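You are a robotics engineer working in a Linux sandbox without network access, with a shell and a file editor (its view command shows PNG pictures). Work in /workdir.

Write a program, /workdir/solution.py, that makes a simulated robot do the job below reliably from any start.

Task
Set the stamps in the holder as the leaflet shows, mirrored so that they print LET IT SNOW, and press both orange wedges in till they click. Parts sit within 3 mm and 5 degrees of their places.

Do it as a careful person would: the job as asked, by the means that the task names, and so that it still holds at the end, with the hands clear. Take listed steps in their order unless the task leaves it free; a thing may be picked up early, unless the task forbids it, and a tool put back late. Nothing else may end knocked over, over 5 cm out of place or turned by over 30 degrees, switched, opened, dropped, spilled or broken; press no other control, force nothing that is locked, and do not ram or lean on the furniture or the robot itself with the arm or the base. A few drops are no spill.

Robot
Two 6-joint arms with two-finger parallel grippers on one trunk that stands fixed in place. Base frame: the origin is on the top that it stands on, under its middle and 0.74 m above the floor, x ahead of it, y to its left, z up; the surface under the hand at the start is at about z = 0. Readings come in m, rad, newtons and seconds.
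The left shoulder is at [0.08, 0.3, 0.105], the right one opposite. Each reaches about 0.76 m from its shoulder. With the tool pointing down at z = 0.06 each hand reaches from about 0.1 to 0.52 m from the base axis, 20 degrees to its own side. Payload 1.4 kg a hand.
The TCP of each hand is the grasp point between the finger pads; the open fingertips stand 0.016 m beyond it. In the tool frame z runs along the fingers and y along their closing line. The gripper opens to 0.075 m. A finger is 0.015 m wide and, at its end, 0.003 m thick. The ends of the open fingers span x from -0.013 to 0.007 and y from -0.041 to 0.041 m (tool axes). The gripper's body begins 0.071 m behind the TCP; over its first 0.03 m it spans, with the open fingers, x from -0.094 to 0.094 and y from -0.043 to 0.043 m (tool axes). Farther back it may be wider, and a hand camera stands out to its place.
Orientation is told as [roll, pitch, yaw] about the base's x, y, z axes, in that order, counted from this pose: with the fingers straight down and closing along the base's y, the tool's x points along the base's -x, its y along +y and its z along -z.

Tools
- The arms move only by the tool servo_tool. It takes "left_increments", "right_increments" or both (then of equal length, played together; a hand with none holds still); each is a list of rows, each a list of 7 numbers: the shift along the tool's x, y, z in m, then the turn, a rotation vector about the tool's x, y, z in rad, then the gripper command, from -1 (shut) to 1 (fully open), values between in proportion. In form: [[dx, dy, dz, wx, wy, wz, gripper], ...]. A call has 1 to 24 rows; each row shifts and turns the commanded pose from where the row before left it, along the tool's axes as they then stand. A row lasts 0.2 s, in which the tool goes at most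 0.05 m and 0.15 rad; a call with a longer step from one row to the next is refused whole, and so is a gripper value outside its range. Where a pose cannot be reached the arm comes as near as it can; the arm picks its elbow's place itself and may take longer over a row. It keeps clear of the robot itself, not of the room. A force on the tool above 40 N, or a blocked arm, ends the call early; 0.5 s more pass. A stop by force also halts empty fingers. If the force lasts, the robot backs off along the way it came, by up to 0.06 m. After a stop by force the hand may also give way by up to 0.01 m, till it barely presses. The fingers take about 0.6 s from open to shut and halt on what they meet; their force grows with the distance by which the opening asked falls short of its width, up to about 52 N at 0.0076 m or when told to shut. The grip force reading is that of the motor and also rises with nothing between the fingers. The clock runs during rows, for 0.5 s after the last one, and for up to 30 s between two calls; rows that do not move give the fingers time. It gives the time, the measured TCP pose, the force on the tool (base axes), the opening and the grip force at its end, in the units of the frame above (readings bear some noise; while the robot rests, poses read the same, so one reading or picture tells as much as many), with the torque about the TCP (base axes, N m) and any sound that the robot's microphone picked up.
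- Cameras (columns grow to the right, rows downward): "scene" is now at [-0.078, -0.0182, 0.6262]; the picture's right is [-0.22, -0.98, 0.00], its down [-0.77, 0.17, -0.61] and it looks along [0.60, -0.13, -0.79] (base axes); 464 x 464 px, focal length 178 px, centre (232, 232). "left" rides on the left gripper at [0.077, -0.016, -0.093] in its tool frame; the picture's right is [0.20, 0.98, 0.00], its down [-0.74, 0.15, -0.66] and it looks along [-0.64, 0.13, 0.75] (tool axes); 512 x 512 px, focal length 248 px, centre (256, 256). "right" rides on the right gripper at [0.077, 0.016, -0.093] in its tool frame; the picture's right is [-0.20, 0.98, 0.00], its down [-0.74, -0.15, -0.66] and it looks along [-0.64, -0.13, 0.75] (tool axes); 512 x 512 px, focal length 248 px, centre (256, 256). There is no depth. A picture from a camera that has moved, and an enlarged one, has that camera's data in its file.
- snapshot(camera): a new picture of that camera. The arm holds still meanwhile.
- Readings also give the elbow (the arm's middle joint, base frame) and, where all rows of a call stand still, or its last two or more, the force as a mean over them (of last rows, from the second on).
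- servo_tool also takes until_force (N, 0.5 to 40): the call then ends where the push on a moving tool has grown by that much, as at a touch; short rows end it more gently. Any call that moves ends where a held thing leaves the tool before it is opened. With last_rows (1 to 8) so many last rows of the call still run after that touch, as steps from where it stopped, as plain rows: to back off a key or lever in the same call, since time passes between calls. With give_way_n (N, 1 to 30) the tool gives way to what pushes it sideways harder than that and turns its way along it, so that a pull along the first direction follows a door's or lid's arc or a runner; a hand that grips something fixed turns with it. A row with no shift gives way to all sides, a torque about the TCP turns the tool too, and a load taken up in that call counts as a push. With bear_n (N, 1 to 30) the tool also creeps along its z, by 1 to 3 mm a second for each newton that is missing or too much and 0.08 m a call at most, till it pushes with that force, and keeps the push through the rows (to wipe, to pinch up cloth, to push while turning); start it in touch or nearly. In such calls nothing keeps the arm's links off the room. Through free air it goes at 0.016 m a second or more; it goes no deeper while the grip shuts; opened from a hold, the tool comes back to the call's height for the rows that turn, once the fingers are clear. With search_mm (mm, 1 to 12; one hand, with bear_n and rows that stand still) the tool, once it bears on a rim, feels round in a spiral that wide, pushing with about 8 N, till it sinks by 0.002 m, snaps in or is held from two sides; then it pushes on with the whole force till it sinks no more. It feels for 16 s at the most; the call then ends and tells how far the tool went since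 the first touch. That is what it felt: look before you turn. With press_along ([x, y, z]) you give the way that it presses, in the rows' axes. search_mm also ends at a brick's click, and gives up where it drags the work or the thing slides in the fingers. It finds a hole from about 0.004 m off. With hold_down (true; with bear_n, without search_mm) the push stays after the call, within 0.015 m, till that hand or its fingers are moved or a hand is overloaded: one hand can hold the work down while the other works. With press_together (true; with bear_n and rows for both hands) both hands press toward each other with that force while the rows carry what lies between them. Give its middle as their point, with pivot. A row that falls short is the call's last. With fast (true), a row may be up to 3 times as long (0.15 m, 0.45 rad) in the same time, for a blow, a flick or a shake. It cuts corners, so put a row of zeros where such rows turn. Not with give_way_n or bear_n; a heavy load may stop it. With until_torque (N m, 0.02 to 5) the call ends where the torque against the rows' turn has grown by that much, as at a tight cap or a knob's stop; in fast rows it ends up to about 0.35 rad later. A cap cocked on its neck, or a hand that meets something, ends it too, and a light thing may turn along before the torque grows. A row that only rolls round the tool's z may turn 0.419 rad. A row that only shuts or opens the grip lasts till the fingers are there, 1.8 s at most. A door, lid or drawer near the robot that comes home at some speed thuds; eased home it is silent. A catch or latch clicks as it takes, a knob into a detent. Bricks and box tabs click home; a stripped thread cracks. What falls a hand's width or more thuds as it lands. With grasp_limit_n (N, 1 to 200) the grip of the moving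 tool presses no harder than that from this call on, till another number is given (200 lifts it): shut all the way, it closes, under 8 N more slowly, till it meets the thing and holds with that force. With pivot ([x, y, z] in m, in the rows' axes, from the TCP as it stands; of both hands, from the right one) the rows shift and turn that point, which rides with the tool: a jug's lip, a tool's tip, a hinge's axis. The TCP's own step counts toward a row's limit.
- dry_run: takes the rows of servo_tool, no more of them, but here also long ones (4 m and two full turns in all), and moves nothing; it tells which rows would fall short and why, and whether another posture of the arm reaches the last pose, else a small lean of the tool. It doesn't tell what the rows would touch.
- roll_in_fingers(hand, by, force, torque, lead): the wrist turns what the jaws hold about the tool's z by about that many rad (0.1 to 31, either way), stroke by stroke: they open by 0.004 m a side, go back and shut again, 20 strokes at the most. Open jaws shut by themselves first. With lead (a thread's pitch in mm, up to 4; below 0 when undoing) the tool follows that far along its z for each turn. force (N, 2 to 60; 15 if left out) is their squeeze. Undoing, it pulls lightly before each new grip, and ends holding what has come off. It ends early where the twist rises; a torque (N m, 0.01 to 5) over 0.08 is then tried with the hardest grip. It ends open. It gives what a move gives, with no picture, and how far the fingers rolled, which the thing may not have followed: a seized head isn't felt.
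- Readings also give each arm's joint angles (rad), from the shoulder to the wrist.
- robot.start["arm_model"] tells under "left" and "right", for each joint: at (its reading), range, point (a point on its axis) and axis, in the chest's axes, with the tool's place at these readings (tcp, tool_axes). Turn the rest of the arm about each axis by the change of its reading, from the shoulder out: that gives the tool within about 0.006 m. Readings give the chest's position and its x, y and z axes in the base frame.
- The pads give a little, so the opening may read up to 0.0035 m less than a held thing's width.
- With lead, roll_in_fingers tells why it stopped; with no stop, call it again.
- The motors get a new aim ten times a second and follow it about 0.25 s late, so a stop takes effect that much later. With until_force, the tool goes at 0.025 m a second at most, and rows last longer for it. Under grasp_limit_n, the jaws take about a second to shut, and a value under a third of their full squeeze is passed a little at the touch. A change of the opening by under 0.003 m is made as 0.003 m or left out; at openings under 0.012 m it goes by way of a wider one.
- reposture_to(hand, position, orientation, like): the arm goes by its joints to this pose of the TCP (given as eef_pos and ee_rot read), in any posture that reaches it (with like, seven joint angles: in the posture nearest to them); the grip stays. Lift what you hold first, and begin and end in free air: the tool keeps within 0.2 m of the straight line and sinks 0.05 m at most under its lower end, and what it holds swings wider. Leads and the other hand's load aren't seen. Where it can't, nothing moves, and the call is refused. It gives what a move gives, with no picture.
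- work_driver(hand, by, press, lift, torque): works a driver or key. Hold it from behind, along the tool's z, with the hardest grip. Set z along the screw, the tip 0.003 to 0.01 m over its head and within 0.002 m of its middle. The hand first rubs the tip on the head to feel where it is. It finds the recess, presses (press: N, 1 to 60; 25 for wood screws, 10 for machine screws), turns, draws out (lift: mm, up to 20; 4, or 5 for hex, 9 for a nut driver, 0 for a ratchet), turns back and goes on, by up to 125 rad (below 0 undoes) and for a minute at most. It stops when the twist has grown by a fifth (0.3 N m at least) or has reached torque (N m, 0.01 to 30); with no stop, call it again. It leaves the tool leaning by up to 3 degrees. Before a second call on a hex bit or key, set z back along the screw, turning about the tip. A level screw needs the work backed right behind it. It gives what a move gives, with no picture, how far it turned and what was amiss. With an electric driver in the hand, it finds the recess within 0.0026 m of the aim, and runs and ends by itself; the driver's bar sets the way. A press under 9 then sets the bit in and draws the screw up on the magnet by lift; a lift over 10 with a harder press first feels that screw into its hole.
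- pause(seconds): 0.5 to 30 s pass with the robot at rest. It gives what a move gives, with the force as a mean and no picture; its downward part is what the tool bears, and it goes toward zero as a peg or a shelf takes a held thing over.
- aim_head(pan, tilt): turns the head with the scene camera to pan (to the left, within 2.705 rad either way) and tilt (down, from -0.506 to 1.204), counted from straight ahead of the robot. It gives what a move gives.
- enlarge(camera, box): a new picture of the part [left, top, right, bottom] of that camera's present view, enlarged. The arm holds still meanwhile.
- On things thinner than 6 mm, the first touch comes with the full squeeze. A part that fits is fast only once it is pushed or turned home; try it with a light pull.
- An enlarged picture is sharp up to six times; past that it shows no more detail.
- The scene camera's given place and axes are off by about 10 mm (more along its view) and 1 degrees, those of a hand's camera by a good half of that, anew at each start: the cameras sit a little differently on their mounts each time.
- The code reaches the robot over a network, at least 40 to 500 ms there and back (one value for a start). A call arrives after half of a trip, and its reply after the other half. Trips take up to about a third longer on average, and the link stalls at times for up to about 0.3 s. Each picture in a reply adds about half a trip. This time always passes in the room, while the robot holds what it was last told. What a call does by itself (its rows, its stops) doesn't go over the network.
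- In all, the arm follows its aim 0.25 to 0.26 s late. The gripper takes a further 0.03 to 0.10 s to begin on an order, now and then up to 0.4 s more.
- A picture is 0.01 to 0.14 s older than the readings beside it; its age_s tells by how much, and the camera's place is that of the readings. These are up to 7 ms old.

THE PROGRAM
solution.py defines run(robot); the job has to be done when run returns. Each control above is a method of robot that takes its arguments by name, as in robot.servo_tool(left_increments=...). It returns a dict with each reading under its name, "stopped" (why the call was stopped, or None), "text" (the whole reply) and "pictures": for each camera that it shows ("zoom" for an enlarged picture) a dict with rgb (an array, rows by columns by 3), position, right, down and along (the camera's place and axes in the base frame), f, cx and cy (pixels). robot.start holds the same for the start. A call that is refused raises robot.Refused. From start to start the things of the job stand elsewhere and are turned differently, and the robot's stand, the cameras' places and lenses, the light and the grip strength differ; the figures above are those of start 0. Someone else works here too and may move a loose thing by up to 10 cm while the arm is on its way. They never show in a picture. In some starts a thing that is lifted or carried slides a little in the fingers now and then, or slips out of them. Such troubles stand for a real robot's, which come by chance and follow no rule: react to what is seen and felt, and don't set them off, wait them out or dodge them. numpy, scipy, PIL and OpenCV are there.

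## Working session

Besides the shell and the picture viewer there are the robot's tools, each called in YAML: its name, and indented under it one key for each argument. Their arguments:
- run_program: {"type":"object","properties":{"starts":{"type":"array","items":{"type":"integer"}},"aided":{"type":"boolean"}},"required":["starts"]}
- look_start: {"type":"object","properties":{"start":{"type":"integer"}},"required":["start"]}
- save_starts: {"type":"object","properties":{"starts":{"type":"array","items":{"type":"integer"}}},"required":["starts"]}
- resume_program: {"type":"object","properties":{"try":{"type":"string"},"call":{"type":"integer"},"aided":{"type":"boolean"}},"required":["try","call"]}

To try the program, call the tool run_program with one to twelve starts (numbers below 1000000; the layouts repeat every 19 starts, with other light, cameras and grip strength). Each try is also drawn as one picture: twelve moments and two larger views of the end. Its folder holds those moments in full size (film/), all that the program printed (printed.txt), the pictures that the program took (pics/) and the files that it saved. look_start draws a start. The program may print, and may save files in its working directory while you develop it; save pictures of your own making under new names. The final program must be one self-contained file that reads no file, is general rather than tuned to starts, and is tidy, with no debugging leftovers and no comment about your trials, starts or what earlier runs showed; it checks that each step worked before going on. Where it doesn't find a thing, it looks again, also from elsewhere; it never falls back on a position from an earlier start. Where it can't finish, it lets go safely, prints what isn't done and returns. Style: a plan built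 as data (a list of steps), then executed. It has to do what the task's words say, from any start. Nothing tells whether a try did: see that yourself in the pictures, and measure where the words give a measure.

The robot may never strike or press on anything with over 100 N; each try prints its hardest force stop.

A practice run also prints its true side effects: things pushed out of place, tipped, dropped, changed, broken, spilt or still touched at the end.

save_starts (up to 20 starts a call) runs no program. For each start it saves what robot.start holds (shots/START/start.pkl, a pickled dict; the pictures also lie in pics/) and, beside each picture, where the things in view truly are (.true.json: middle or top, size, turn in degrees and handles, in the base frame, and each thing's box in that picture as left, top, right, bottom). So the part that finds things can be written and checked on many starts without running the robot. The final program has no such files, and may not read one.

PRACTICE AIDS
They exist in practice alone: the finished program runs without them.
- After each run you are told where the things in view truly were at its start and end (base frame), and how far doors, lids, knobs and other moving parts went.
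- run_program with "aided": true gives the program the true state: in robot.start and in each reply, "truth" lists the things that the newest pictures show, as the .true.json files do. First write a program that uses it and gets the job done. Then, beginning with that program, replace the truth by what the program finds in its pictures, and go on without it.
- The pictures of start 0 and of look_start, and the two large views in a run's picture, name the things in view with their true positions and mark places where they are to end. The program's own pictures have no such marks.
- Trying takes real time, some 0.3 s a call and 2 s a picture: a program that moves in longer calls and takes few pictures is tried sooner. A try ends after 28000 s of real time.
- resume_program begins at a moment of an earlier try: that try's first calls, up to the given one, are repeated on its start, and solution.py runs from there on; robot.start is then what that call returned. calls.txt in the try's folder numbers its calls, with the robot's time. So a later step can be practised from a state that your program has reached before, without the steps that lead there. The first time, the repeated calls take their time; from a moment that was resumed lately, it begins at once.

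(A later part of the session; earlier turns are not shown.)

```bash
cd /workdir; cat src/a_core.py
```

```text
"""Set the stamps for LET IT SNOW in their holder and lock both rows with the wedges.

The arms are first calibrated by looking at the holder.  Every part is then found and read,
turned or handed over by way of a free spot where one grip cannot do it, and set under the
hand camera.  Poses are 4 x 4 matrices in metres.  The holder's frame lies in the middle of
its top, with x toward the red arrow and y to the left; a part that is set has the same axes.
"""
import contextlib
import re

import cv2
import numpy as np
from scipy.ndimage import gaussian_filter1d
from scipy.spatial import ConvexHull, cKDTree
from scipy.spatial.transform import Rotation

MM, DEG = 1e-3, np.pi / 180
X, Y, Z = range(3)

# The leaflet's rows, back one first, each from the right end; * is a snowflake.
WEDGE = "wedge"
ROWS = ([*"LET*IT", WEDGE], [*"*SNOW*", WEDGE])
KIT = ROWS[0] + ROWS[1]

BOARD_HALF, BOARD_TOP = (170 * MM, 340 * MM), 8 * MM
HOLDER_HALF, HOLDER_TOP = (48.4 * MM, 95.6 * MM), 27 * MM
SLOT_X, SLOT_HALF, SLOT_DEPTH = (22.8 * MM, -22.8 * MM), (12.4 * MM, 81.35 * MM), 10 * MM
STAMP_SIDE, RELIEF = 24 * MM, 2.5 * MM
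LEAFLET_SLOPE, LEAFLET_TOP, SHIRT_TOP = 2.0, 0.27, 0.11
MAST = np.array([[0, 0, 0], [-0.16, 0, 0.6]])


class Trouble(Exception):
    """A step could not be done."""


# ---------------------------------------------------------------------------- geometry

def turn(axis, angle):
    angle = np.asarray(angle, float)
    i, j = (axis + 1) % 3, (axis + 2) % 3
    pose = np.zeros(angle.shape + (4, 4)) + np.eye(4)
    pose[..., i, i] = pose[..., j, j] = np.cos(angle)
    pose[..., j, i], pose[..., i, j] = np.sin(angle), -np.sin(angle)
    return pose


def shift(x, y=None, z=None):
    by = np.asarray(x, float) if y is None else vectors(x, y, z)
    pose = np.zeros(by.shape[:-1] + (4, 4)) + np.eye(4)
    pose[..., :3, 3] = by
    return pose


def vectors(*parts):
    return np.stack(np.broadcast_arrays(*parts), -1).astype(float)


def twist(step):
    """The pose for a shift and a rotation vector."""
    step = np.asarray(step, float)
    pose = shift(step[..., :3])
    rotation = Rotation.from_rotvec(step[..., 3:].reshape(-1, 3)).as_matrix()
    pose[..., :3, :3] = rotation.reshape(step.shape[:-1] + (3, 3))
    return pose


def step_between(a, b):
    """The shift and rotation vector, in a's axes, that lead from pose a to pose b."""
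    pose = np.linalg.inv(a) @ b
    rotation = Rotation.from_matrix(pose[..., :3, :3].reshape(-1, 3, 3)).as_rotvec()
    return np.concatenate([pose[..., :3, 3], rotation.reshape(pose.shape[:-2] + (3,))], -1)


def apart(a, b):
    """Distance and angle between poses."""
    step = step_between(a, b)
    return norm(step[..., :3]), norm(step[..., 3:])


def carry(pose, points):
    return points @ np.swapaxes(pose[..., :3, :3], -1, -2) + pose[..., None, :3, 3]


def at(pose):
    return pose[..., :3, 3]


def moved_to(pose, point):
    return shift(point - at(pose)) @ pose


def swivelled(pose, angle):
    return moved_to(turn(Z, angle) @ pose, at(pose))


def norm(v):
    return np.linalg.norm(v, axis=-1)


def unit(v):
    return v / np.maximum(norm(v), 1e-12)[..., None]


def gap(points, a, b):
    """The least distance from some points to the line between a and b."""
    way, points = (b - a)[..., None, :], points - a[..., None, :]
    share = np.clip((points * way).sum(-1) / (way * way).sum(-1), 0, 1)
    return norm(points - share[..., None] * way).min(-1)


def grid(*axes):
    return vectors(*np.meshgrid(*axes, indexing="ij")).reshape(-1, len(axes))


def rectangle(half_x, half_y, z=0.0):
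    return vectors(np.array([1, 1, -1, -1]) * half_x, np.array([-1, 1, 1, -1]) * half_y, z)


def cloud(point, radius):
    """Six points that stand round a point."""
    return point + radius * np.vstack([np.eye(3), -np.eye(3)])


def polyline(corners, spacing):
    """Evenly spaced points along a line through the corners."""
    corners = np.asarray(corners, float)
    run = np.r_[0, np.cumsum(norm(np.diff(corners, axis=0)))]
    where = np.linspace(0, run[-1], int(run[-1] / spacing) + 2)
    return vectors(*(np.interp(where, run, column) for column in corners.T))


def disc(radius):
    return cv2.getStructuringElement(cv2.MORPH_ELLIPSE, (2 * int(radius) + 1,) * 2)


def top_of(options):
    return max(options, key=lambda option: option[0])


def outlines(mask):
    return cv2.findContours(mask, cv2.RETR_EXTERNAL, cv2.CHAIN_APPROX_SIMPLE)[0]


DOWN = turn(Y, np.pi)
FACES = np.array([np.eye(4), turn(X, np.pi / 2), turn(X, -np.pi / 2),
                  turn(Y, np.pi / 2), turn(Y, -np.pi / 2), turn(X, np.pi)]).round()
CUBE_TURNS = (FACES[:, None] @ turn(Z, np.arange(4) * np.pi / 2)).round().reshape(24, 4, 4)
HALF_TURNS = CUBE_TURNS[[0, 2]]


def nearest(poses, other):
    """Of some poses, the one that is turned most like another."""
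    return poses[np.argmax((poses[:, :3, :3] * other[:3, :3]).sum((1, 2)))]


def level(pose):
    """The pose with the axis that is most nearly upright set upright."""
    up = pose[:3, np.argmax(abs(pose[Z, :3]))]
    axis = np.cross(up * np.sign(up[Z]), [0, 0, 1])
    lean = unit(axis) * np.arcsin(min(norm(axis), 1))
    return moved_to(twist(np.r_[0, 0, 0, lean]) @ pose, at(pose))


# ---------------------------------------------------------------------------- the arms

def reported_camera(picture):
    pose = shift(picture["position"])
    axes = np.array([picture[axis] for axis in ("right", "down", "along")]).T
    pose[:3, :3] = Rotation.from_matrix(axes).as_matrix()
    return pose


def reported_tool(readings, side):
    roll, pitch, yaw = readings[side + "_ee_rot"]
    return shift(readings[side + "_eef_pos"]) @ turn(Z, yaw) @ turn(Y, pitch) @ turn(X, roll) @ DOWN


class Arm:
    """Kinematics of one arm, with the errors that set its true pose apart from its readings."""

    SHOULDER, LINKS, BEND = (0.02, 0.105), np.array([0.264, 0.2522, 0.074]), 0.2402
    TIP = shift(0.0436, 0, 0.1664)
    # Errors: six joint offsets, four joints' sag per N m of load, the camera's seat on its mount.
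    USUAL = np.r_[[0] * 6, np.array([0, 0, 0.58, 0.58]) * DEG, [0] * 6]
    SPREAD = np.r_[[1.6 * DEG] * 6, np.array([0.08, 0.12, 0.12, 0.12]) * DEG, [6 * MM] * 3, [0.5 * DEG] * 3]

    def __init__(self, side, start):
        model = start["arm_model"][side]
        self.side = side
        self.base = np.array(model["point"][0][:2])
        self.outward = np.sign(self.base[Y])
        self.limits = np.sort(np.delete(model["range"], 2, 0).T * [-self.outward, 1, 1, 1, 1, 1], 0)
        self.mount = np.linalg.inv(reported_tool(start, side)) @ reported_camera(start["pictures"][side])
        self.errors = self.USUAL.copy()
        self.ready, self.home = (np.array([swing * DEG, 0, 1.35, 1.4, np.pi / 2, 0]) for swing in (0, 125 * self.outward))
        tips, bulk = self.shape(OPENING)
        self.hull = np.vstack([tips[::7], bulk[::3]])

    def chain(self, joints):
        """The radii and heights of shoulder, elbow, forearm's end and wrist, and the wrist's and tool's poses."""
        swing, lift, bend, pitch, roll, spin = np.moveaxis(joints, -1, 0)
        lean = vectors(0, lift, lift + bend - self.BEND, lift + bend + pitch)
        radii = self.SHOULDER[0] + np.cumsum(np.r_[0, self.LINKS] * np.sin(lean), -1)
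        heights = self.SHOULDER[1] + np.cumsum(np.r_[0, self.LINKS] * np.cos(lean), -1)
        wrist = (shift(*self.base, 0) @ turn(Z, swing) @ shift(radii[..., 3], 0, heights[..., 3])
                 @ turn(Y, lean[..., 3] - np.pi))
        return radii, heights, wrist, wrist @ turn(X, np.pi / 2 - roll) @ DOWN @ turn(Z, spin) @ self.TIP

    def forward(self, joints):
        return self.chain(joints)[3]

    def inverse(self, tool):
        """Joint angles for tool poses; not a number where the arm is too short."""
        flange = tool @ np.linalg.inv(DOWN @ self.TIP)
        x, y = np.moveaxis(at(flange)[..., :2] - self.base, -1, 0)
        swing = np.arctan2(y, x)
        hand = turn(Z, -swing) @ flange
        lean = np.pi + np.arctan2(hand[..., 0, 2], hand[..., 2, 2])
        upper, fore, last = self.LINKS
        out = np.hypot(x, y) - self.SHOULDER[0] - last * np.sin(lean)
        up = at(flange)[..., Z] - self.SHOULDER[1] - last * np.cos(lean)
        with np.errstate(invalid="ignore"):
            bend = np.arccos((out ** 2 + up ** 2 - upper ** 2 - fore ** 2) / (2 * upper * fore))
        lift = np.arctan2(out, up) - np.arctan2(fore * np.sin(bend), upper + fore * np.cos(bend))
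        bend = bend + self.BEND
        return vectors(swing, lift, bend, lean - lift - bend, np.arccos(np.clip(-hand[..., 1, 2], -1, 1)),
                       -np.arctan2(hand[..., 1, 0], hand[..., 1, 1]))

    def misreading(self, joints, errors):
        """How far the joints truly stand from their readings."""
        radii, _, wrist, tool = self.chain(joints)
        hand = at(tool) - 0.11 * tool[..., :3, Z]
        along = vectors(np.cos(joints[..., 0]), np.sin(joints[..., 0]))
        weights = [(12, radii[..., :2].mean(-1)), (10, radii[..., 1:3].mean(-1)), (4, radii[..., 3]),
                   (9, ((hand[..., :2] - self.base) * along).sum(-1))]
        loads = [sum(weight * (radius - radii[..., i]) for weight, radius in weights[i:]) for i in range(3)]
        loads.append((np.cross(hand - at(wrist), [0, 0, 9]) * wrist[..., :3, X]).sum(-1))
        sag = errors[..., 6:10] * vectors(*loads)
        return errors[..., :6] + vectors(0, *np.moveaxis(sag, -1, 0), 0)

    def tool(self, joints, errors=None):
        return self.forward(joints + self.misreading(joints, self.errors if errors is None else errors))

    def eye(self, errors=None):
        """The camera's pose in the tool's frame."""
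        return self.mount @ twist((self.errors if errors is None else errors)[..., 10:])

    def joints_for(self, tool):
        """The readings at which the tool truly has this pose."""
        true = self.inverse(tool)
        return true - self.misreading(true - self.errors[:6], self.errors)

    def slack(self, joints):
        """How far the joints stay inside their ranges; negative where they do not."""
        room = np.minimum(joints - self.limits[0], self.limits[1] - joints).min(-1)
        return np.nan_to_num(np.minimum(room, joints[..., 2] - self.BEND - 0.3), nan=-1.0)

    def room(self, joints):
        """How far the arm keeps from itself, from the head's mast and from the other arm at home."""
        radii, heights, _, tool = self.chain(joints)
        links = carry(shift(*self.base, 0) @ turn(Z, joints[..., 0]), vectors(radii, 0, heights))
        shoulder, elbow, forearm_end, _ = np.moveaxis(links, -2, 0)
        forearm, hand = np.linspace(elbow, forearm_end, 8, axis=-2), carry(tool, self.hull)
        foot, other = vectors(*self.base, [0, self.SHOULDER[1]]), vectors(*self.base * [1, -1], [0, 0.4])
        plate = vectors(self.base[X], self.base[Y] + np.array([-68, 68]) * MM, 30 * MM)
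        return np.minimum.reduce([gap(hand, *foot) - 58 * MM, gap(hand, *plate) - 48 * MM,
                                  gap(hand, shoulder, elbow) - 46 * MM, gap(hand, *other) - 48 * MM,
                                  gap(hand, *MAST) - 44 * MM, gap(forearm, *MAST) - 70 * MM])

    def shape(self, opening):
        """Points on the hand in the tool's frame: those of the fingertips, and all the others."""
        tips, bulk = [], []
        for z, back, thick in FINGER:
            xs = np.linspace(back, 7.5, int((7.5 - back) / (5 if z > -10 else 12)) + 2)
            ys = np.outer([-1, 1], opening / MM / 2 + np.array([0, thick])).ravel()
            (tips if z > -10 else bulk).append(grid(xs, ys, [z]) * MM)
        bulk.append(grid(np.linspace(-97, 10, 8), np.linspace(-50, 50, 7), [-58]) * MM)
        bulk.append(grid([-97, -45, 10], [-50, 0, 50], [-80, -105]) * MM)
        bulk.append(grid([-85, -44, 0], [-40, 0, 40], [-140, -190]) * MM)
        bulk.append(carry(self.mount, grid([-20, 0, 20], [-20, 0, 20], [-28, 2]) * MM))
        return np.vstack(tips), np.vstack(bulk)


OPENING = 34 * MM
# A finger's sections in mm: z, the x of its back edge, its thickness.
FINGER = ((16, -11, 3), (12, -13, 4), (8, -15, 5), (4, -17, 6.5), (-4, -23, 9), (-12, -29, 12),
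          (-20, -36, 16), (-29, -46, 25), (-38, -56, 28), (-45, -70, 28), (-52, -96, 28))


class Calibration:
    """A Kalman filter over both arms' errors and the holder's place on the board."""

    def __init__(self, arms, holder):
        self.arms = arms
        place = [holder[X, 3], holder[Y, 3], np.arctan2(holder[Y, X], holder[X, X])]
        self.state = np.r_[Arm.USUAL, Arm.USUAL, place]
        self.cover = np.diag(np.r_[Arm.SPREAD, Arm.SPREAD, 15 * MM, 15 * MM, 1.2 * DEG] ** 2)

    def holder(self, state=None):
        x, y, yaw = np.moveaxis((self.state if state is None else state)[..., -3:], -1, 0)
        return shift(x, y, HOLDER_TOP) @ turn(Z, yaw)

    def errors(self, arm, state):
        first = self.arms.index(arm) * len(Arm.USUAL)
        return state[..., first:first + len(Arm.USUAL)]

    def update(self, misfit):
        """Take in a sighting, given as its misfit in standard deviations; refuse an unlikely one."""
        state = self.state
        for _ in range(3):
            values = misfit(state + np.vstack([0 * state, 1e-6 * np.eye(len(state))]))
            slope = (values[1:] - values[0]).T / 1e-6
            surprise = values[0] + slope @ (self.state - state)
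            trust = np.linalg.inv(slope @ self.cover @ slope.T + np.eye(len(surprise)))
            gain = self.cover @ slope.T @ trust
            state = self.state - gain @ surprise
        dbg("update", surprise @ trust @ surprise, surprise)
        if surprise @ trust @ surprise > 50:
            return False
        self.state, self.cover = state, self.cover - gain @ slope @ self.cover
        for arm in self.arms:
            arm.errors = self.errors(arm, state)
        return True

    def saw_holder(self, arm, joints, holder_in_camera):
        def misfit(state):
            errors = self.errors(arm, state)
            seen = arm.tool(joints, errors) @ arm.eye(errors) @ holder_in_camera
            return step_between(self.holder(state), seen) / np.repeat([0.9 * MM, 0.25 * DEG], 3)
        return self.update(misfit)

    def loosen_holder(self, distance, angle):
        self.cover[-3:, -3:] += np.diag([distance, distance, angle]) ** 2
```

```bash
cd /workdir; cat src/e_task.py
```

```text
# ---------------------------------------------------------------------------- the job

def seat_of(row, place):
    """The pose, in the holder's frame, of the part at a place in a row, counted from the right."""
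    y = -SLOT_HALF[Y] + (place + 0.5) * STAMP_SIDE
    if ROWS[row][place] != WEDGE:
        return shift(SLOT_X[row], y, STAMP_SIDE / 2 - SLOT_DEPTH)
    return shift(SLOT_X[row], (y - STAMP_SIDE / 2 + SLOT_HALF[Y]) / 2, WEDGE_SOLID.top - SLOT_DEPTH)


class Worker(Finder):
    """Carries the parts to their seats."""

    GAP, POISE = 5 * MM, SLOT_DEPTH + 3 * MM
    TOLERANCE = np.array([0.8 * MM, 2 * MM, 3 * MM, 3 * DEG, 1.5 * DEG, 1 * DEG])

    def set_part(self, row, place):
        """Fill a place in a row, and again any earlier one that has come undone."""
        seated, part = self.table.rows[row], None
        self.in_doubt, self.clicks = ROWS[row][place] == WEDGE, 0
        for _ in range(30):
            try:
                if not self.held:
                    self.take_stock(seated)
                    part = self.choose(ROWS[row][len(seated)], part)
                    self.pick_up(part, seat_of(row, len(seated)))
                self.deliver(row)
            except Mishap as mishap:
                dbg("MISHAP", mishap)
                self.in_doubt = True
                self.recover()
            if len(seated) > place:
                return
        raise Trouble(f"{ROWS[row][len(seated)]} could not be set")

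    def take_stock(self, seated):
        """When in doubt, account for every part; a row with a fault is undone from its open end."""
        table = self.table
        self.follow_leads()
        if self.in_doubt and not table.strays():
            faults = self.misplaced(seated)
            if not table.complete():
                self.search(table.complete)
            if faults and not table.strays():
                dbg("UNDO", [part.name for part in faults])
                seated.pop().seat = None
            self.in_doubt = False
        for name in NAMES:
            if [part.name for part in table.parts].count(name) > KIT.count(name) and table.named(name):
                min(table.named(name), key=lambda part: part.match.max()).forget()

    def misplaced(self, parts):
        """Look at the holder, from several sides if need be; returns those parts that are not seen in their seats."""
        looks = []
        for _ in range(4):
            view = self.visit(at(self.table.holder), [0.22, 0.26, 0.3], looks, radius=115 * MM)
            if view is not None:
                holder, _ = view.fit_holder(self.table.holder)
                parts = [part for part in parts if not view.shows_seated(part.name, holder @ part.seat)]
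                self.examine(view)
                if not parts:
                    break
        return parts

    def choose(self, name, last):
        """The part to take next: a stray on the holder, the one in work, one with the right face or one unread."""
        table = self.table

        def candidates():
            return table.strays() or table.named(name) or (table.named(None) if name != WEDGE else [])

        for _ in range(3):
            for part in table.named(None):
                while part in candidates() and part.name is None and len(part.looks) < 2:
                    faces = (part.body @ FACES)[part.suspicion() > -0.4, :3, Z]
                    view = self.visit(at(part.pose), [0.17, 0.22, 0.3], part.looks, faces)
                    if view is None:
                        break
                    self.examine(view)
            if candidates():
                return min(candidates(), key=lambda part: (part is not last, norm(at(part.pose) - at(table.holder))))
            self.search(candidates)
        raise Trouble(f"{name} was not found")

    def pick_up(self, wanted, seat):
        """Pick up the wanted part or, if it is hemmed in, a neighbour."""
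        by_distance = sorted((norm(at(part.pose) - at(wanted.pose)), i) for i, part in enumerate(self.table.loose()))
        for part in [self.table.loose()[i] for distance, i in by_distance if distance < 70 * MM]:
            self.route = Route(self.table, part, seat)
            cost, arm, tool, skew = self.route.first_grip()
            dbg("PICK", part.name, arm.side, cost, at(tool) * 1e3, "tilt", np.arcsin(tool[Z, X]) / DEG, "skew", skew / DEG)
            if np.isfinite(cost):
                break
        else:
            raise Trouble(f"{wanted.name or 'a stamp'} cannot be gripped where it lies")
        try:
            self.opening[arm] = opening_for(skew)
            self.travel(arm, arm.joints_for(hovering(tool)))
            self.grip(arm, part, self.aim_grip(arm, part, tool), skew)
        except Mishap:
            self.table.bans.append((arm, tool))
            raise
        self.in_doubt |= part in self.table.strays()
        if skew or self.table.strays():
            self.route.tries = 0
        part.looks = []
        self.move(arm, hovering(self.tool(arm)))
        self.check_grasp(arm, 2 * MM)

    def aim_grip(self, arm, part, tool):
        """Look at the part from just above it and fit the tool's pose to what is seen."""
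        expected, name = part.pose, part.name
        if part not in self.examine(self.look(arm, cloud(at(expected), 55 * MM))):
            if part in self.table.parts:
                self.lose(part)
            raise Mishap("the part is not where it was")
        tool = part.pose @ np.linalg.inv(expected) @ tool
        reach = Reach(self.table, arm, part, self.opening[arm])
        tool = shift(0, 0, np.clip(4 * MM - reach.terrain.clearance(tool, reach.tips), 0, 3 * MM)) @ tool
        if part.name != name or apart(part.pose, expected)[1] > 12 * DEG or np.isinf(reach.cost(tool)):
            raise Mishap("the part needs another grip")
        return tool

    def lower(self, arm, tool):
        if self.feel(arm, tool, 10, 4 * MM) and apart(self.tool(arm), tool)[0] > 5 * MM:
            raise Mishap("the fingers met something")

    def grip(self, arm, part, tool, skew):
        """Shut the fingers on the part; their opening tells whether they hold it, and how far it is still askew."""
        self.move(arm, hovering(tool, 26 * MM))
        self.settle(arm)
        self.lower(arm, tool)
        self.set_fingers(arm, 0)
        grasps = np.linalg.inv(swivelled(part.pose, skew * np.linspace(0, 1, 7))) @ tool
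        misfits = abs(np.ptp(grasps[:, :3, Y] @ part.solid.envelope.T, axis=1) - self.width(arm) - 1.2 * MM)
        if misfits.min() > 3.3 * MM:
            self.set_fingers(arm, max(opening_for(skew), self.width(arm) + 6 * MM))
            raise Mishap("the grip missed")
        x, _, z, _, pitch, _ = step_between(tool, self.tool(arm))
        self.held, self.grasp = part, grasps[misfits.argmin()] @ shift(x, 0, z) @ turn(Y, pitch)

    def check_grasp(self, arm, sideways=0.3 * MM):
        """Measure how the part lies between the fingers, in case it has slid."""
        part, tool = self.held, self.tool(arm)
        expected = tool @ np.linalg.inv(self.grasp)
        view = self.look(arm, cloud(at(expected), 33 * MM))
        keep("grasp", part.name, arm.errors, self.grasp, view.place, tool)
        best = (expected, 0.55)
        for sunk, pitch in grid([0, 4 * MM, 8 * MM], [0, -12 * DEG, 12 * DEG]):
            start = moved_to(tool @ turn(Y, pitch) @ np.linalg.inv(self.grasp), at(expected) - [0, 0, sunk])
            pose, shares = view.fit(part.solid, start, [2.5 * MM, sideways, 2.5 * MM, 0.3 * DEG, 4 * DEG, 0.3 * DEG],
                                    np.array([3, 2, 1.5, 1, 1]) * MM, tool)
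            score = shares[0] + 0.5 * shares[1]
            if score > best[1] + 0.1:
                best = (pose, score)
            if best[1] > 0.9:
                break
        dbg("  grasp", best[1], step_between(tool, moved_to(tool, at(best[0])))[:3] / MM, at(np.linalg.inv(self.grasp)) / MM, step_between(moved_to(tool, 0), moved_to(best[0] @ self.grasp, 0))[3:] / DEG)
        self.grasp = np.linalg.inv(best[0]) @ tool
        part.put(best[0])

    def deliver(self, row):
        """Take the held part to the row's next seat if this grip allows, else to a free spot."""
        arm, part, seated = self.active, self.held, self.table.rows[row]
        goal = self.route.goal(arm, self.grasp) if part.name == ROWS[row][len(seated)] else None
        if goal is None:
            self.put_down(arm)
            return
        try:
            self.insert(arm, np.linalg.inv(self.table.holder) @ goal)
        except Mishap:
            self.route.tries -= 1
            if self.route.tries == 0:
                self.table.bans.append((arm, goal @ self.grasp))
            raise
        seated.append(part)

    def put_down(self, arm):
        cost, spot, tool = self.route.stopover(arm, self.grasp)
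        dbg("PUT", cost, spot, None if tool is None else np.arcsin(tool[Z, X]) / DEG)
        if spot is None:
            raise Trouble("there is no free spot to put a part down")

        def landing(height):
            pose = tool @ np.linalg.inv(self.grasp)
            return moved_to(pose, spot + [0, 0, self.held.solid.rest_height(pose) + height]) @ self.grasp

        try:
            self.travel(arm, arm.joints_for(landing(HOVER)))
            self.check_grasp(arm)
            if self.feel(arm, landing(9 * MM), 9, 4 * MM):
                self.table.leads.append(spot + [0, 0, STAMP_SIDE / 2])
                raise Mishap("the spot is taken")
        except Mishap:
            self.route.forgo(spot)
            raise
        self.feel(arm, landing(-5 * MM), 6, 1.5 * MM)
        dbg("  landed", step_between(landing(0), self.tool(arm)) / np.repeat([MM, DEG], 3))
        self.let_go(arm)

    def let_go(self, arm):
        self.held.put(level(self.tool(arm) @ np.linalg.inv(self.grasp)))
        self.held = None
        self.release(arm)
        self.move(arm, hovering(self.tool(arm), 32 * MM))

    def insert(self, arm, seat):
        """Lower the held part into the slot, slide it up to its neighbour and let go."""
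        part = self.held
        gap, push = (1 * MM, 0) if part.name == WEDGE else (self.GAP, -3 * MM)

        def tool_at(x, y, z):
            return holder @ shift(x, y, z) @ seat @ self.grasp

        def miss(x, y, z):
            return step_between(holder @ shift(at(seat) + [x, y, z]),
                                self.tool(arm) @ np.linalg.inv(self.grasp) @ moved_to(seat, 0).T)

        holder = self.table.holder
        self.travel(arm, arm.joints_for(tool_at(0, gap, 38 * MM)))
        holder = self.sense_holder(arm)
        self.check_grasp(arm)
        self.move(arm, tool_at(0, gap, 32 * MM))
        if self.feel(arm, tool_at(0, gap, self.POISE + 1 * MM), 12, 4 * MM):
            raise Mishap("something is in the way over the slot")
        for sideways in np.array([0, 0, 1.5, -1.5, 3, -3]) * MM:
            for _ in range(4):
                self.settle(arm, 0.4)
                holder = self.sense_holder(arm)
                dbg("  aim", miss(sideways, gap, self.POISE) / np.repeat([MM, DEG], 3))
                if (abs(miss(sideways, gap, self.POISE)) < self.TOLERANCE).all():
                    break
                self.move(arm, tool_at(sideways, gap, self.POISE), pace=4 * MM)
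            met = self.feel(arm, tool_at(sideways, gap, 3 * MM), 15, 1.5 * MM)
            dbg("  IN", met, miss(0, gap, 0) / np.repeat([MM, DEG], 3))
            if miss(0, gap, 0)[Z] < 7 * MM:
                break
            self.move(arm, tool_at(sideways, gap, self.POISE + 2 * MM), pace=4 * MM)
            self.check_grasp(arm)
        else:
            raise Mishap("the part does not enter the slot")
        tips = carry(seat @ self.grasp, arm.shape(STAMP_SIDE)[0])
        for wiggle in np.array([0, 1.5, -1.5]) * DEG:
            self.move(arm, swivelled(tool_at(0, push, 2.5 * MM - min(tips[:, Z].min(), 0)), wiggle), pace=2 * MM)
            self.feel(arm, swivelled(tool_at(0, push, -4 * MM), wiggle), 7, 1.5 * MM)
            dbg("  floor", miss(0, 0, 0) / np.repeat([MM, DEG], 3))
            if part.name == WEDGE or (miss(0, 0, 0)[[Y, Z]] < [2 * MM, 3 * MM]).all():
                break
        self.let_go(arm)
        holder = self.sense_holder(arm)
        view = self.look(arm, cloud(at(holder @ seat), 40 * MM))
        keep("seated", part.name, holder, seat, view.place)
        if not view.shows_seated(part.name, holder @ seat):
            raise Mishap("the part does not sit right")
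        part.put(self.table.holder @ seat)
        part.seat = seat

    def press_wedge(self, row):
        """Press a row's wedge straight down till it clicks: under the flat fingertips, or else held by its top."""
        seat, wedge = seat_of(row, ROWS[row].index(WEDGE)), self.table.rows[row][-1]
        on_top = seat @ shift(0, 0, WEDGE_SOLID.top) @ HALF_TURNS @ DOWN @ shift(2 * MM, 0, -16 * MM)
        astride = seat @ shift(0, 0, 4 * MM) @ turn(Z, 90 * DEG) @ turn(Y, np.arange(-15, 16, 5) * DEG) @ GRIP
        for grips, opening in [(on_top, 6 * MM), (astride, OPENING)] * 3:
            tools = shift(0, 0, 4 * MM) @ self.table.holder @ grips
            costs = np.array([Reach(self.table, arm, wedge, opening).cost(tools) + 0.5 * (arm is not self.active)
                              for arm in self.arms])
            which, best = np.unravel_index(costs.argmin(), costs.shape)
            dbg("PRESS", self.arms[which].side, opening, costs, self.clicks)
            if np.isinf(costs.min()):
                continue
            try:
                self.press(self.arms[which], grips[best], opening)
            except Mishap as mishap:
                dbg("MISHAP", mishap)
                self.recover()
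            if self.clicks:
                return
            self.table.bans.append((self.arms[which], tools[best]))
        raise Trouble("the wedge does not click")

    def press(self, arm, grip, opening):
        self.opening[arm] = opening
        self.travel(arm, arm.joints_for(shift(0, 0, 30 * MM) @ self.table.holder @ grip))
        for height in (22 * MM, 11 * MM):
            tool = self.sense_holder(arm) @ grip
            self.move(arm, shift(0, 0, height) @ tool, pace=4 * MM)
            self.settle(arm)
        self.lower(arm, tool)
        if opening == OPENING:
            self.set_fingers(arm, 0)
        for depth in np.arange(5, 31, 2.5) * MM:
            self.move(arm, shift(0, 0, -depth) @ tool, pace=1.5 * MM)
            dbg("  depth", depth * 1e3, self.readings[arm.side + "_wrist_force"], self.clicks)
            if self.clicks or self.readings[arm.side + "_wrist_force"][Z] > 31:
                break
        self.move(arm, tool, pace=4 * MM)
        self.set_fingers(arm, opening)
        self.move(arm, hovering(tool, 30 * MM))

    def check_rows(self):
        """Make sure that every part sits in its place in the finished holder."""
        faults = self.misplaced(sum(self.table.rows, []))
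        if faults:
            raise Trouble("not seen in place: " + ", ".join(part.name for part in faults))

    def withdraw(self):
        """Put down what is held and take the hands away."""
        for _ in range(4):
            try:
                if self.held:
                    self.put_down(self.active)
                if self.active:
                    self.go_home(self.active)
                return
            except (Mishap, Trouble):
                self.recover()
        raise Trouble("the hands could not be withdrawn")


def make_plan():
    """The job as a list of steps: what each achieves, the Worker's method and its arguments."""
    plan = [("clear the view", Worker.clear_the_view, ()),
            ("find the holder", Worker.find_holder, ()),
            ("calibrate the right arm", Worker.calibrate, ("right",)),
            ("calibrate the left arm", Worker.calibrate, ("left",)),
            ("find the parts", Worker.survey, ())]
    for row, names in enumerate(ROWS):
        for place, name in enumerate(names):
            plan.append((f"set {name} in row {row + 1}", Worker.set_part, (row, place)))
        plan.append((f"press the wedge of row {row + 1} home", Worker.press_wedge, (row,)))
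    return plan + [("check both rows", Worker.check_rows, ()), ("withdraw the hands", Worker.withdraw, ())]


def run(robot):
    worker, plan = Worker(robot), make_plan()
    for done, (_, action, arguments) in enumerate(plan):
        dbg("=====", plan[done][0])
        try:
            action(worker, *arguments)
        except (Trouble, Mishap) as trouble:
            print(f"Stopped: {trouble}. Not done: " + "; ".join(step[0] for step in plan[done:]))
            with contextlib.suppress(Trouble, Mishap):
                worker.withdraw()
            return
    print("Done: both rows are set and both wedges have clicked.")
```

```bash
cd /workdir; cat src/b_vision.py
```

```text
# ---------------------------------------------------------------------------- shapes of the kit

class Solid:
    """A convex part, given by rectangular sections (half x, half y, z) in mm."""

    SPACING, FEWEST = 1.5 * MM, (42, 20)

    def __init__(self, sections, rests, relief=0.0):
        self.corners = np.vstack([rectangle(*section) for section in sections]) * MM
        self.rests, self.top = rests, self.corners[:, Z].max()
        hull = ConvexHull(self.corners)
        samples = []
        for i, others in enumerate(hull.neighbors):
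            for j in others[others > i]:
                normals = hull.equations[[i, j], :3]
                if normals[0] @ normals[1] < 0.999:
                    a, b = self.corners[np.intersect1d(hull.simplices[i], hull.simplices[j])]
                    for point in polyline([a, b], self.SPACING)[1:-1]:
                        samples.append([point, unit(b - a), *normals])
        self.points, self.along, *self.normals = np.moveaxis(np.array(samples), 1, 0)
        top = self.corners[-4:] * [0.9, 0.9, 1] + [0, 0, relief]
        self.envelope = np.vstack([self.corners, top])

    def edges(self, view, pose):
        """The outline, and the creases within it, as the view shows them."""
        sight = carry(np.linalg.inv(pose), at(view.place)[None]) - self.points
        first, second = ((normal * unit(sight)).sum(1) for normal in self.normals)
        outward = np.where((first > second)[:, None], self.normals[1], self.normals[0])
        bare = ~view.conceals(carry(pose, self.points + 0.6 * MM * outward))
        outline, crease = bare & (first * second < 0), bare & (np.minimum(first, second) > 0.15)
        return [(self.points[outline], self.along[outline], outward[outline], view.warmth, False),
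                (self.points[crease], self.along[crease], outward[crease], view.light, True)]

    def rest_height(self, pose):
        """How high the middle stands over the lowest corner."""
        return -(pose[..., Z, :3] @ self.envelope.T).min(-1)


class Rim:
    """The outer edge of the holder's top."""

    SPACING, FEWEST = 3 * MM, (20,)

    def __init__(self):
        corners = rectangle(*HOLDER_HALF)
        sides = [(polyline([a, b], self.SPACING)[1:-1], unit(b - a))
                 for a, b in zip(corners, np.roll(corners, -1, 0))]
        self.points = np.vstack([points for points, _ in sides])
        self.along = np.vstack([0 * points + along for points, along in sides])

    def edges(self, view, pose):
        points = carry(pose, self.points)
        open_to_view = (view.sample(view.hidden, points) < 0.1) & view.within(view.pixels(points), 4)
        along = self.along[open_to_view]
        return [(self.points[open_to_view], along, np.cross(along, [0, 0, 1]), view.metal, False)]


def spun(poses, count, span=2 * np.pi):
    return (turn(Z, np.arange(count) * span / count)[:, None] @ np.array(poses)).reshape(-1, 4, 4)


STAMP_SOLID = Solid(
    [(10.5, 10.5, -12), (12, 12, -10.5), (12, 12, 10.9), (10.9, 10.9, 12)],
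    np.vstack([spun(FACES[:1], 9, np.pi / 2),
               spun([turn(X, 22 * DEG), turn(X, 25 * DEG) @ turn(Z, 45 * DEG), turn(X, 42 * DEG)], 24)]),
    RELIEF)
WEDGE_SOLID = Solid(
    [(10.65, 5.25, -11.7), (12, 9.15, -3.7), (12, 9.15, 10.6), (10.9, 8.05, 11.7)],
    np.vstack([spun(FACES[[1, 3]], 30), spun(FACES[[0, 5]], 15, np.pi)]))
RIM = Rim()
SHAKES = twist(np.random.default_rng(0).normal(size=(60, 6)) * np.repeat([2.5 * MM, 22 * DEG], 3))

# The raised faces as seen from above, in mm to the right and toward the back: half width and pen strokes.
ROUND = vectors(np.cos(np.arange(25) * np.pi / 12), np.sin(np.arange(25) * np.pi / 12))
GLYPHS = {
    "L": (6.5, [[(4.7, 9), (4.7, -7.3), (-7, -7.3)]]),
    "E": (6.7, [[(-7, 7.3), (4.9, 7.3), (4.9, -7.3), (-7, -7.3)], [(4.9, 0.2), (-4.5, 0.2)]]),
    "T": (7.7, [[(-8, 7.3), (8, 7.3)], [(0, 7.3), (0, -9)]]),
    "I": (2.0, [[(0, 9), (0, -9)]]),
    "N": (7.4, [[(-5.8, 9), (-5.8, -9), (5.8, 9), (5.8, -9)]]),
    "W": (10.4, [[(-8.8, 9), (-4.6, -9), (0, 9), (4.6, -9), (8.8, 9)]]),
    "O": (9.0, [ROUND * (6.7, 7.5)]),
    "S": (8.0, [[(-4.9, 5.6), (-4.1, 6.8), (-2.2, 7.6), (0.2, 7.7), (3, 7.2), (4.8, 5.6), (5, 3.6), (3.6, 1.7),
                 (0.2, 0.5), (-3.4, -0.5), (-5.4, -2.3), (-5.6, -4.4), (-4.2, -6.6), (-1.4, -7.5),
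                 (1.8, -7.4), (4.5, -6.3), (5.4, -4.9)]]),
    "*": (11.0, [[tip, -tip] for tip in 8.4 * ROUND[0:12:4]] + [4.4 * ROUND]),
}
NAMES = list(GLYPHS)
REVERSIBLE = ("I", "N", "O", "*", WEDGE)
GLYPH_CELL = 0.5 * MM


def glyph_picture(half_width, strokes):
    """A glyph over the stamp's x (rows) and y (columns)."""
    cells = (np.arange(44) - 21.5) * GLYPH_CELL / MM
    back, left = grid(cells, cells).T
    pen = (1.83, 1.48)
    line = np.vstack([polyline(stroke, 0.2) for stroke in strokes])
    distance = cKDTree(line / pen).query(vectors(-left, back) / pen)[0]
    inside = np.minimum.reduce([(1 - distance) * 1.65, half_width - abs(left), 8.9 - abs(back)])
    return np.clip(0.5 + inside / 0.7, 0, 1).reshape(44, 44).astype(np.float32)


GLYPH_PICTURES = {name: glyph_picture(*glyph) for name, glyph in GLYPHS.items()}


# ---------------------------------------------------------------------------- pictures

def white_balance(pictures):
    """Gains that give the board its known green."""
    pixels = np.vstack([cv2.blur(picture["rgb"], (3, 3)).reshape(-1, 3) for picture in pictures]) + 1.0
    red, green, blue = np.log(pixels).T
    board = (green - red > 0.3) & (green - blue > 0.1) & (red - blue > -0.7) & (pixels[:, 1] > 35)
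    if board.sum() < 300:
        return None
    return np.float32([np.exp(np.median((green - red)[board]) - 0.54), 1,
                       np.exp(np.median((green - blue)[board]) - 0.15)])


class View:
    """A picture, its camera's pose and what its colours tell."""

    def __init__(self, picture, place, gains):
        self.place, self.focal = place, picture["f"]
        self.centre = np.array([picture["cx"], picture["cy"]], float)
        self.size = np.array(picture["rgb"].shape[1::-1])
        sharp, soft = (cv2.GaussianBlur(picture["rgb"] * gains, (0, 0), blur) for blur in (0.7, 1.5))
        rgb = np.where(soft.max(2, keepdims=True) < 45, soft, sharp)
        red, green, blue = cv2.split(np.log(rgb + 8))
        self.light = np.log(sharp.mean(2) + 8)
        self.green = (green - red > 0.2) & (green - blue > 0.05) & (red - blue > -0.6)
        self.teal = (red - blue < -0.5) & (green - blue < 0.08)
        self.warm = (red - blue > 0.08 + 4 / (rgb[..., 0] + 8)) & (green - red < 0.12)
        self.dark = (rgb.max(2) < 50) & (green - red < 0.15) & ~self.warm
        self.orange = (green - blue > 0.26) & (red - green > 0.27)
        self.wood = self.warm & (red - green < 0.22)
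        self.red_ink = np.clip((red - green - 0.25) / 0.3, 0, 1) * (green - blue < 0.3)
        self.teal_ink = np.clip((blue - red - 0.05) / 0.4, 0, 1)
        self.parts = self.fill_parts()
        inner = cv2.erode(self.parts, disc(2)) > 0
        self.warmth = np.where(inner, 1, np.clip(red - blue, -0.25, 0.22) / 0.22).astype(np.float32)
        self.metal = np.sqrt(sharp[..., 0] / 25)
        self.veil, self.hidden = (cv2.dilate(cv2.morphologyEx(mask, cv2.MORPH_OPEN, disc(2)), disc(2))
                                  for mask in (np.uint8(self.dark & ~inner), self.dark | self.parts))
        self.holder = None

    def fill_parts(self):
        """Wood, red and orange, together with the labels and snowflakes that they enclose."""
        warm = cv2.morphologyEx(np.uint8(self.warm), cv2.MORPH_CLOSE, disc(2))
        between = cv2.morphologyEx(warm, cv2.MORPH_CLOSE, disc(2 + self.focal / 80))
        spans = 0 * warm
        for outline in outlines(warm | between & self.teal):
            cv2.fillConvexPoly(spans, cv2.convexHull(outline), 1)
        gaps = cv2.connectedComponents(spans & ~warm, connectivity=4)[1]
        flakes = np.bincount(gaps.ravel(), self.teal.ravel()) > 0.12 * np.bincount(gaps.ravel())
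        solid = warm | spans & flakes[gaps]
        filled = cv2.drawContours(0 * warm, outlines(solid), -1, 1, cv2.FILLED)
        return cv2.morphologyEx(filled & (solid | ~self.green), cv2.MORPH_OPEN, disc(1))

    def pixels(self, points):
        local = (points - at(self.place)) @ self.place[:3, :3]
        return self.centre + self.focal * local[..., :2] / np.maximum(local[..., 2:], 1e-4)

    def scale(self, point):
        """Pixels per metre at a point."""
        return self.focal / np.maximum((point - at(self.place)) @ self.place[:3, Z], 0.02)

    def point_at(self, pixels, height):
        """Where the rays through these pixels reach a height."""
        ray = vectors(*np.moveaxis((pixels - self.centre) / self.focal, -1, 0), 1) @ self.place[:3, :3].T
        return at(self.place) + ray * ((height - self.place[Z, 3]) / np.minimum(ray[..., Z:], -1e-3))

    def within(self, pixels, margin=0):
        return ((pixels > margin) & (pixels < self.size - margin)).all(-1)

    def conceals(self, points):
        """Which points are veiled by fingers or set parts, or lie behind the holder's top."""
        veiled = self.sample(self.veil, points) > 0.5
        if self.holder is None:
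            return veiled
        x, y, _ = abs(carry(np.linalg.inv(self.holder), self.point_at(self.pixels(points), HOLDER_TOP))).T
        slot = (abs(x - SLOT_X[0]) < SLOT_HALF[X]) & (y < SLOT_HALF[Y])
        return veiled | (points[:, Z] < HOLDER_TOP) & (x < HOLDER_HALF[X]) & (y < HOLDER_HALF[Y]) & ~slot

    def shows_well(self, points):
        """Whether these points are all in the picture, and neither far off nor seen at a graze."""
        sight = at(self.place) - points.mean(0)
        return self.within(self.pixels(points), 3).all() and sight[Z] > 1.3 * sight @ sight

    @staticmethod
    def read(image, pixels):
        if not pixels.size:
            return np.zeros(pixels.shape[:-1], np.float32)
        where = np.float32(np.clip(pixels, -9, 9999) - 0.5).reshape(len(pixels), -1, 2)
        return cv2.remap(np.asarray(image, np.float32), where, None, cv2.INTER_LINEAR).reshape(pixels.shape[:-1])

    def sample(self, image, points):
        return self.read(image, self.pixels(points))

    def flatten(self, image, frame, shape, cell):
        """The image as it lies on a frame's plane, with x down the rows and y along them."""
        xs, ys = ((np.arange(n) - (n - 1) / 2) * cell for n in shape)
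        return self.sample(image, carry(frame, grid(xs, ys, [0])).reshape(*shape, 3))

    def cover(self, points):
        """A mask of the outline round some points."""
        outline = cv2.convexHull(np.int32(np.clip(self.pixels(points), -9999, 9999)))
        return cv2.fillConvexPoly(np.zeros(self.size[::-1], np.uint8), outline, 1)

    def trace(self, pose, points, along, outward, image, either_way, reach):
        """Find edges near a shape's points: the pixel, the normal there and whether each is distinct."""
        here = self.pixels(carry(pose, points))
        tangent = unit(self.pixels(carry(pose, points + 1e-4 * along)) - here)
        normal = tangent[:, ::-1] * [1, -1]
        normal *= np.sign(((self.pixels(carry(pose, points + 1e-4 * outward)) - here) * normal).sum(1))[:, None]
        blur = max(0.7, reach / 8)
        steps = np.arange(-reach - 3 * blur, reach + 3 * blur, blur / 2)
        across = here[:, None] + steps[:, None] * normal[:, None]
        profile = sum(self.read(image, across + k * tangent[:, None]) for k in (-1, 0, 1)) / 3
        fall = -5 * gaussian_filter1d(profile, 2, axis=1, order=1)
        fall = 2 * abs(fall) if either_way else fall
        peak = (fall >= np.roll(fall, 1, 1)) & (fall > np.roll(fall, -1, 1)) & (abs(steps) < reach)
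        best = (np.minimum(fall, 1) * peak * (1 - 0.4 * abs(steps) / reach)).argmax(1).clip(1, len(steps) - 2)
        rows = np.arange(len(best))
        before, top, after = (fall[rows, best + k] for k in (-1, 0, 1))
        offset = steps[best] + blur / 4 * np.clip((before - after) / np.minimum(before - 2 * top + after, -1e-6), -1, 1)
        found = here + offset[:, None] * normal
        return found, normal, peak[rows, best] & (top > 0.15) & self.within(found, 4)

    def fit(self, shape, start, spread, reaches, axes=None):
        """Draw a shape onto the edges in the picture.

        spread: how far it may shift along and turn about the axes.  reaches: how far each round
        looks for the edges.  Returns the pose and, for each kind of edge, the share that fits.
        """
        frame = moved_to(np.eye(4) if axes is None else axes, at(start))
        own, scale, change = np.linalg.inv(frame) @ start, self.scale(at(start)), np.eye(4)
        prior = np.diag(np.asarray(spread, float) ** -2)
        for reach in reaches:
            pose = frame @ change @ own
            groups = shape.edges(self, pose)
            traced = [(group[0], *self.trace(pose, *group, max(reach * scale, 1.8))) for group in groups]
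            points, found, normal, good = (np.concatenate(column) for column in zip(*traced))
            sizes = [len(group[0]) for group in groups]
            kinds = np.repeat(np.arange(len(groups)), sizes)
            weight = good * np.where(kinds == 0, 1, 0.5 * (reach < 1.2 * MM)) * shape.SPACING / STAMP_SIDE
            facing = unit(np.c_[normal, -((found - self.centre) * normal).sum(1) / self.focal])
            facing = facing @ self.place[:3, :3].T @ frame[:3, :3]
            eye = carry(np.linalg.inv(frame), at(self.place)[None])
            tolerance = max(reach / 3, 0.35 / scale)
            for _ in range(4):
                now = carry(change @ own, points)
                miss = ((eye - now) * facing).sum(1)
                slope = np.c_[facing, np.cross(now, facing)]
                pull = slope.T * weight / (1 + (miss / tolerance) ** 2) ** 2 / (tolerance / 2) ** 2
                change = twist(np.linalg.solve(pull @ slope + prior,
                                               pull @ miss - prior @ step_between(np.eye(4), change))) @ change
        fits = good * np.exp(-0.5 * (miss / tolerance) ** 2)
        return frame @ change @ own, np.bincount(kinds, fits, len(groups)) / np.maximum(sizes, shape.FEWEST)

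    def find_holder(self):
        """The holder's pose wherever it stands on the board, with either long side at the back."""
        cell, shape = 4 * MM, (190, 380)
        frame = shift(0.3, 0, HOLDER_TOP)
        grey = np.where(self.green, -1, np.where(self.hidden > 0, 0, 1))
        plan = self.flatten(grey, frame, shape, cell)
        cells = grid(*[(np.arange(67) - 33) * cell] * 2, [0])
        best = (0, None)
        for yaw in turn(Z, np.arange(-90, 90, 4) * DEG):
            beyond = (abs(carry(yaw.T, cells)[:, :2]) - HOLDER_HALF).max(1).reshape(67, 67)
            inside, around = beyond < 0, (beyond > 0) & (beyond < 18 * MM)
            score = cv2.filter2D(plan, -1, inside / inside.sum() - around / around.sum())
            if score.max() > best[0]:
                where = (np.unravel_index(score.argmax(), shape) - (np.array(shape) - 1) / 2) * cell
                best = (score.max(), frame @ shift(*where, 0) @ yaw)
        dbg("find_holder", best[0])
        if best[0] < 0.9:
            return None
        pose, (share,) = self.fit(RIM, best[1], np.repeat([20 * MM, 4 * DEG], 3),
                                  np.array([12, 8, 5, 3, 1.5, 0.8, 0.8]) * MM)
        dbg("rim share", share)
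        return pose if share > 0.6 else None

    def fit_holder(self, guess):
        """The holder's pose if it is near the guess, and the share of its rim that fits."""
        pose, (share,) = self.fit(RIM, guess, np.repeat([3 * MM, 0.4 * DEG], 3), np.array([6, 3, 1.5, 0.8, 0.8]) * MM)
        return pose, share

    def blobs(self, mask):
        """Where patches of the mask lie that are about as large as a part, or a few."""
        _, _, stats, middles = cv2.connectedComponentsWithStats(mask)
        points = self.point_at(middles[1:] + 0.5, 20 * MM)
        share = stats[1:, cv2.CC_STAT_AREA] / (self.scale(points) * STAMP_SIDE) ** 2
        return points[(share > 0.35) & (share < 10)]

    def outline_matches(self, mask, solid, point):
        """For each way of resting, where near the point the solid's outline fits the mask best, and how well."""
        cell, span, half = 1.25 * MM, 36, 22
        sight = unit(point - at(self.place))
        first = unit(np.cross(sight, self.place[:3, Y]))
        frame = shift(point)
        frame[:3, :3] = np.array([first, np.cross(sight, first), sight]).T
        plan = self.flatten(mask, frame, (2 * span + 1,) * 2, cell)
        distance = norm(point - at(self.place))
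        corners = carry(solid.rests, solid.corners) @ frame[:3, :3]
        corners = corners[..., 1::-1] * distance / (distance + corners[..., 2:]) / cell + half
        scores, places = [], []
        for outline in corners:
            inside = np.zeros((2 * half + 1,) * 2, np.uint8)
            cv2.fillConvexPoly(inside, cv2.convexHull(np.int32(outline * 16)), 1, shift=4)
            around = cv2.dilate(inside, disc(2)) - inside
            inside = cv2.erode(inside, None)
            weights = np.float32(inside / inside.sum() * 2 - around / around.sum())
            _, score, _, (column, row) = cv2.minMaxLoc(cv2.matchTemplate(plan, weights, cv2.TM_CCORR))
            scores.append(score)
            places.append([row + half - span, column + half - span, 0])
        return np.array(scores), carry(frame, np.array(places) * cell)

    def find_part(self, mask, point, grounds, hints):
        """The part that explains the mask near a point best: its solid, how well it fits and its pose."""
        patch = self.cover(point + STAMP_SOLID.corners * 1.3) & mask
        orange = (patch & self.orange).sum() > (patch & self.wood).sum()
        solid = WEDGE_SOLID if orange else STAMP_SOLID
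        own = mask & (cv2.dilate(np.uint8(self.orange), disc(2)) if orange else
                      1 - cv2.morphologyEx(np.uint8(self.orange), cv2.MORPH_OPEN, disc(3)))
        own = np.float32(np.where(own, 1, 0.5 * self.veil))
        known = [part.pose for part in hints if part.solid is solid and norm(at(part.pose) - point) < 20 * MM]
        fits = [(score + 0.08, pose) for score, pose in (self.fit_part(own, solid, start) for start in known)]
        for ground in [*grounds, max(grounds) + 10 * MM, min(grounds) - 8 * MM]:
            middle = self.point_at(self.pixels(point), ground + STAMP_SIDE / 2)
            fits += [self.fit_part(own, solid, *start) for start in self.likely_poses(own, solid, middle, ground)]
            if top_of(fits)[0] > 1:
                break
        for shake in SHAKES:
            score, pose = top_of(fits)
            if 0.4 < score < 1:
                fits.append(self.fit_part(own, solid, pose @ shake))
        return solid, *top_of(fits)

    def likely_poses(self, mask, solid, point, ground):
        """Poses on the ground whose outlines suit the mask, each with how far it may lean."""
        scores, places = self.outline_matches(mask, solid, point)
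        flat = abs(solid.rests[:, Z, :3]).max(1) > 0.999
        ranked = np.argsort(-scores - 0.04 * flat)
        best_flat = ranked[flat[ranked]][0]
        likely, faces = (12, FACES[:1]) if solid is WEDGE_SOLID else (4, FACES)
        trials = [(i, solid.rests[i], 15 * DEG) for i in dict.fromkeys([*ranked[:likely], best_flat])]
        trials += [(best_flat, solid.rests[best_flat] @ face, 1 * DEG) for face in faces]
        return [(moved_to(rest, self.point_at(self.pixels(places[i]), ground + solid.rest_height(rest))), lean)
                for i, rest, lean in trials]

    def fit_part(self, mask, solid, start, lean=15 * DEG):
        """How well a solid fits near a pose, and where; one that is nearly level is taken to be so."""
        pose, shares = self.fit(solid, start, [8 * MM] * 3 + [lean, lean, 15 * DEG], np.array([4, 2.5, 1.5, 1, 1]) * MM)
        flat = apart(pose, level(pose))[1] < 7 * DEG
        if flat:
            pose, shares = self.fit(solid, level(pose), [4 * MM] * 3 + [1 * DEG, 1 * DEG, 9 * DEG], [MM, MM])
            pose = level(pose)
        unfilled = 1 - self.sample(mask, carry(pose, 0.8 * solid.points)).mean()
        return shares[0] + 0.3 * shares[1] - 0.1 * (not flat) - 0.4 * unfilled, pose

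    def read_face(self, face, shape=(52, 52)):
        """How like each glyph, at each quarter turn, the relief on a face is."""
        red, teal = (np.minimum.reduce([self.flatten(ink, face @ shift(0, 0, height), shape, GLYPH_CELL)
                                        for height in (0.2 * RELIEF, 0.6 * RELIEF, RELIEF)])
                     for ink in (self.red_ink, self.teal_ink))
        return np.array([[likeness(np.rot90(teal if name == "*" else red, -quarters), name).max()
                          for name in NAMES] for quarters in range(4)])

    def shows_seated(self, name, pose):
        """Whether the part with this name is seen at this pose, give or take some millimetres along the row."""
        if name != WEDGE:
            match = self.read_face(pose @ shift(0, 0, STAMP_SOLID.top), (52, 58))
            dbg("  seated", name, match[:, NAMES.index(name)], match.max())
            return match[0, NAMES.index(name)] > max(0.72, match.max() - 0.025)
        crown = self.cover(carry(pose, rectangle(8 * MM, 5 * MM, WEDGE_SOLID.top))) > 0
        around = self.cover(carry(pose, 1.7 * WEDGE_SOLID.corners)) > 0
        for across in (-np.ptp(SLOT_X), 0, np.ptp(SLOT_X)):
            around &= self.cover(carry(pose @ shift(across, 0, 0), 1.25 * WEDGE_SOLID.corners)) == 0
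        dbg("  seated wedge", (self.orange & crown).sum() / crown.sum(), (self.orange & around).sum() / crown.sum())
        return (self.orange & crown).sum() > 0.8 * crown.sum() > 4 * (self.orange & around).sum()


def ways_round(name):
    """The turns about the upright axis that leave a part looking the same."""
    return HALF_TURNS[:1 + (name in REVERSIBLE)]


def likeness(ink, name):
    """For each place of a glyph within the ink, their overlap from 0 to 1."""
    ink, glyph = np.ascontiguousarray(ink, np.float32), GLYPH_PICTURES[name]
    total = cv2.matchTemplate(ink ** 2, np.ones_like(glyph), cv2.TM_CCORR)
    return 2 * cv2.matchTemplate(ink, glyph, cv2.TM_CCORR) / (total + (glyph ** 2).sum())


class Part:
    """A stamp or wedge: where it lies, and what has been read on each face of its body."""

    def __init__(self, solid, pose):
        self.solid, self.body, self.spin = solid, pose, np.eye(4)
        self.name = WEDGE if solid is WEDGE_SOLID else None
        self.match, self.sight = np.zeros((6, 4, len(NAMES))), np.zeros(6)
        self.looks, self.seat = [], None

    @property
    def pose(self):
        return self.body @ self.spin

    def put(self, pose):
        self.body = pose @ self.spin.T

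    def saw(self, view, pose):
        if self.solid is WEDGE_SOLID:
            self.body = nearest(pose @ HALF_TURNS, self.body)
            return
        body = nearest(pose @ CUBE_TURNS, self.body)
        distance, angle = apart(body, self.body)
        if distance > 12 * MM or angle > 25 * DEG:
            self.sight[:] = self.match[:] = 0
        self.body = body
        faces = body @ FACES @ shift(0, 0, STAMP_SIDE / 2)
        facing = (unit(at(view.place) - at(faces)) * faces[:, :3, Z]).sum(1)
        for i in np.flatnonzero(facing > np.maximum(0.7 * self.sight, 0.36)):
            self.match[i], self.sight[i] = view.read_face(faces[i]), facing[i]
        face, quarters, glyph = np.unravel_index(self.match.argmax(), self.match.shape)
        second, first = np.sort(self.match.max((0, 1)))[-2:]
        if first > max(0.72, second + 0.04):
            self.name = NAMES[glyph]
            self.spin = nearest(CUBE_TURNS[4 * face + quarters] @ ways_round(self.name), self.spin)
        else:
            self.name, self.spin = None, FACES[np.argmax(self.suspicion() + 0.1 * faces[:, Z, Z])]

    def suspicion(self):
        """For each face, how likely it is to bear the relief; below -0.4 it is blank."""
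        return 2 * self.match.max((1, 2)) - self.sight

    def forget(self):
        self.name, self.looks = None, []
        self.sight[:] = self.match[:] = 0
```

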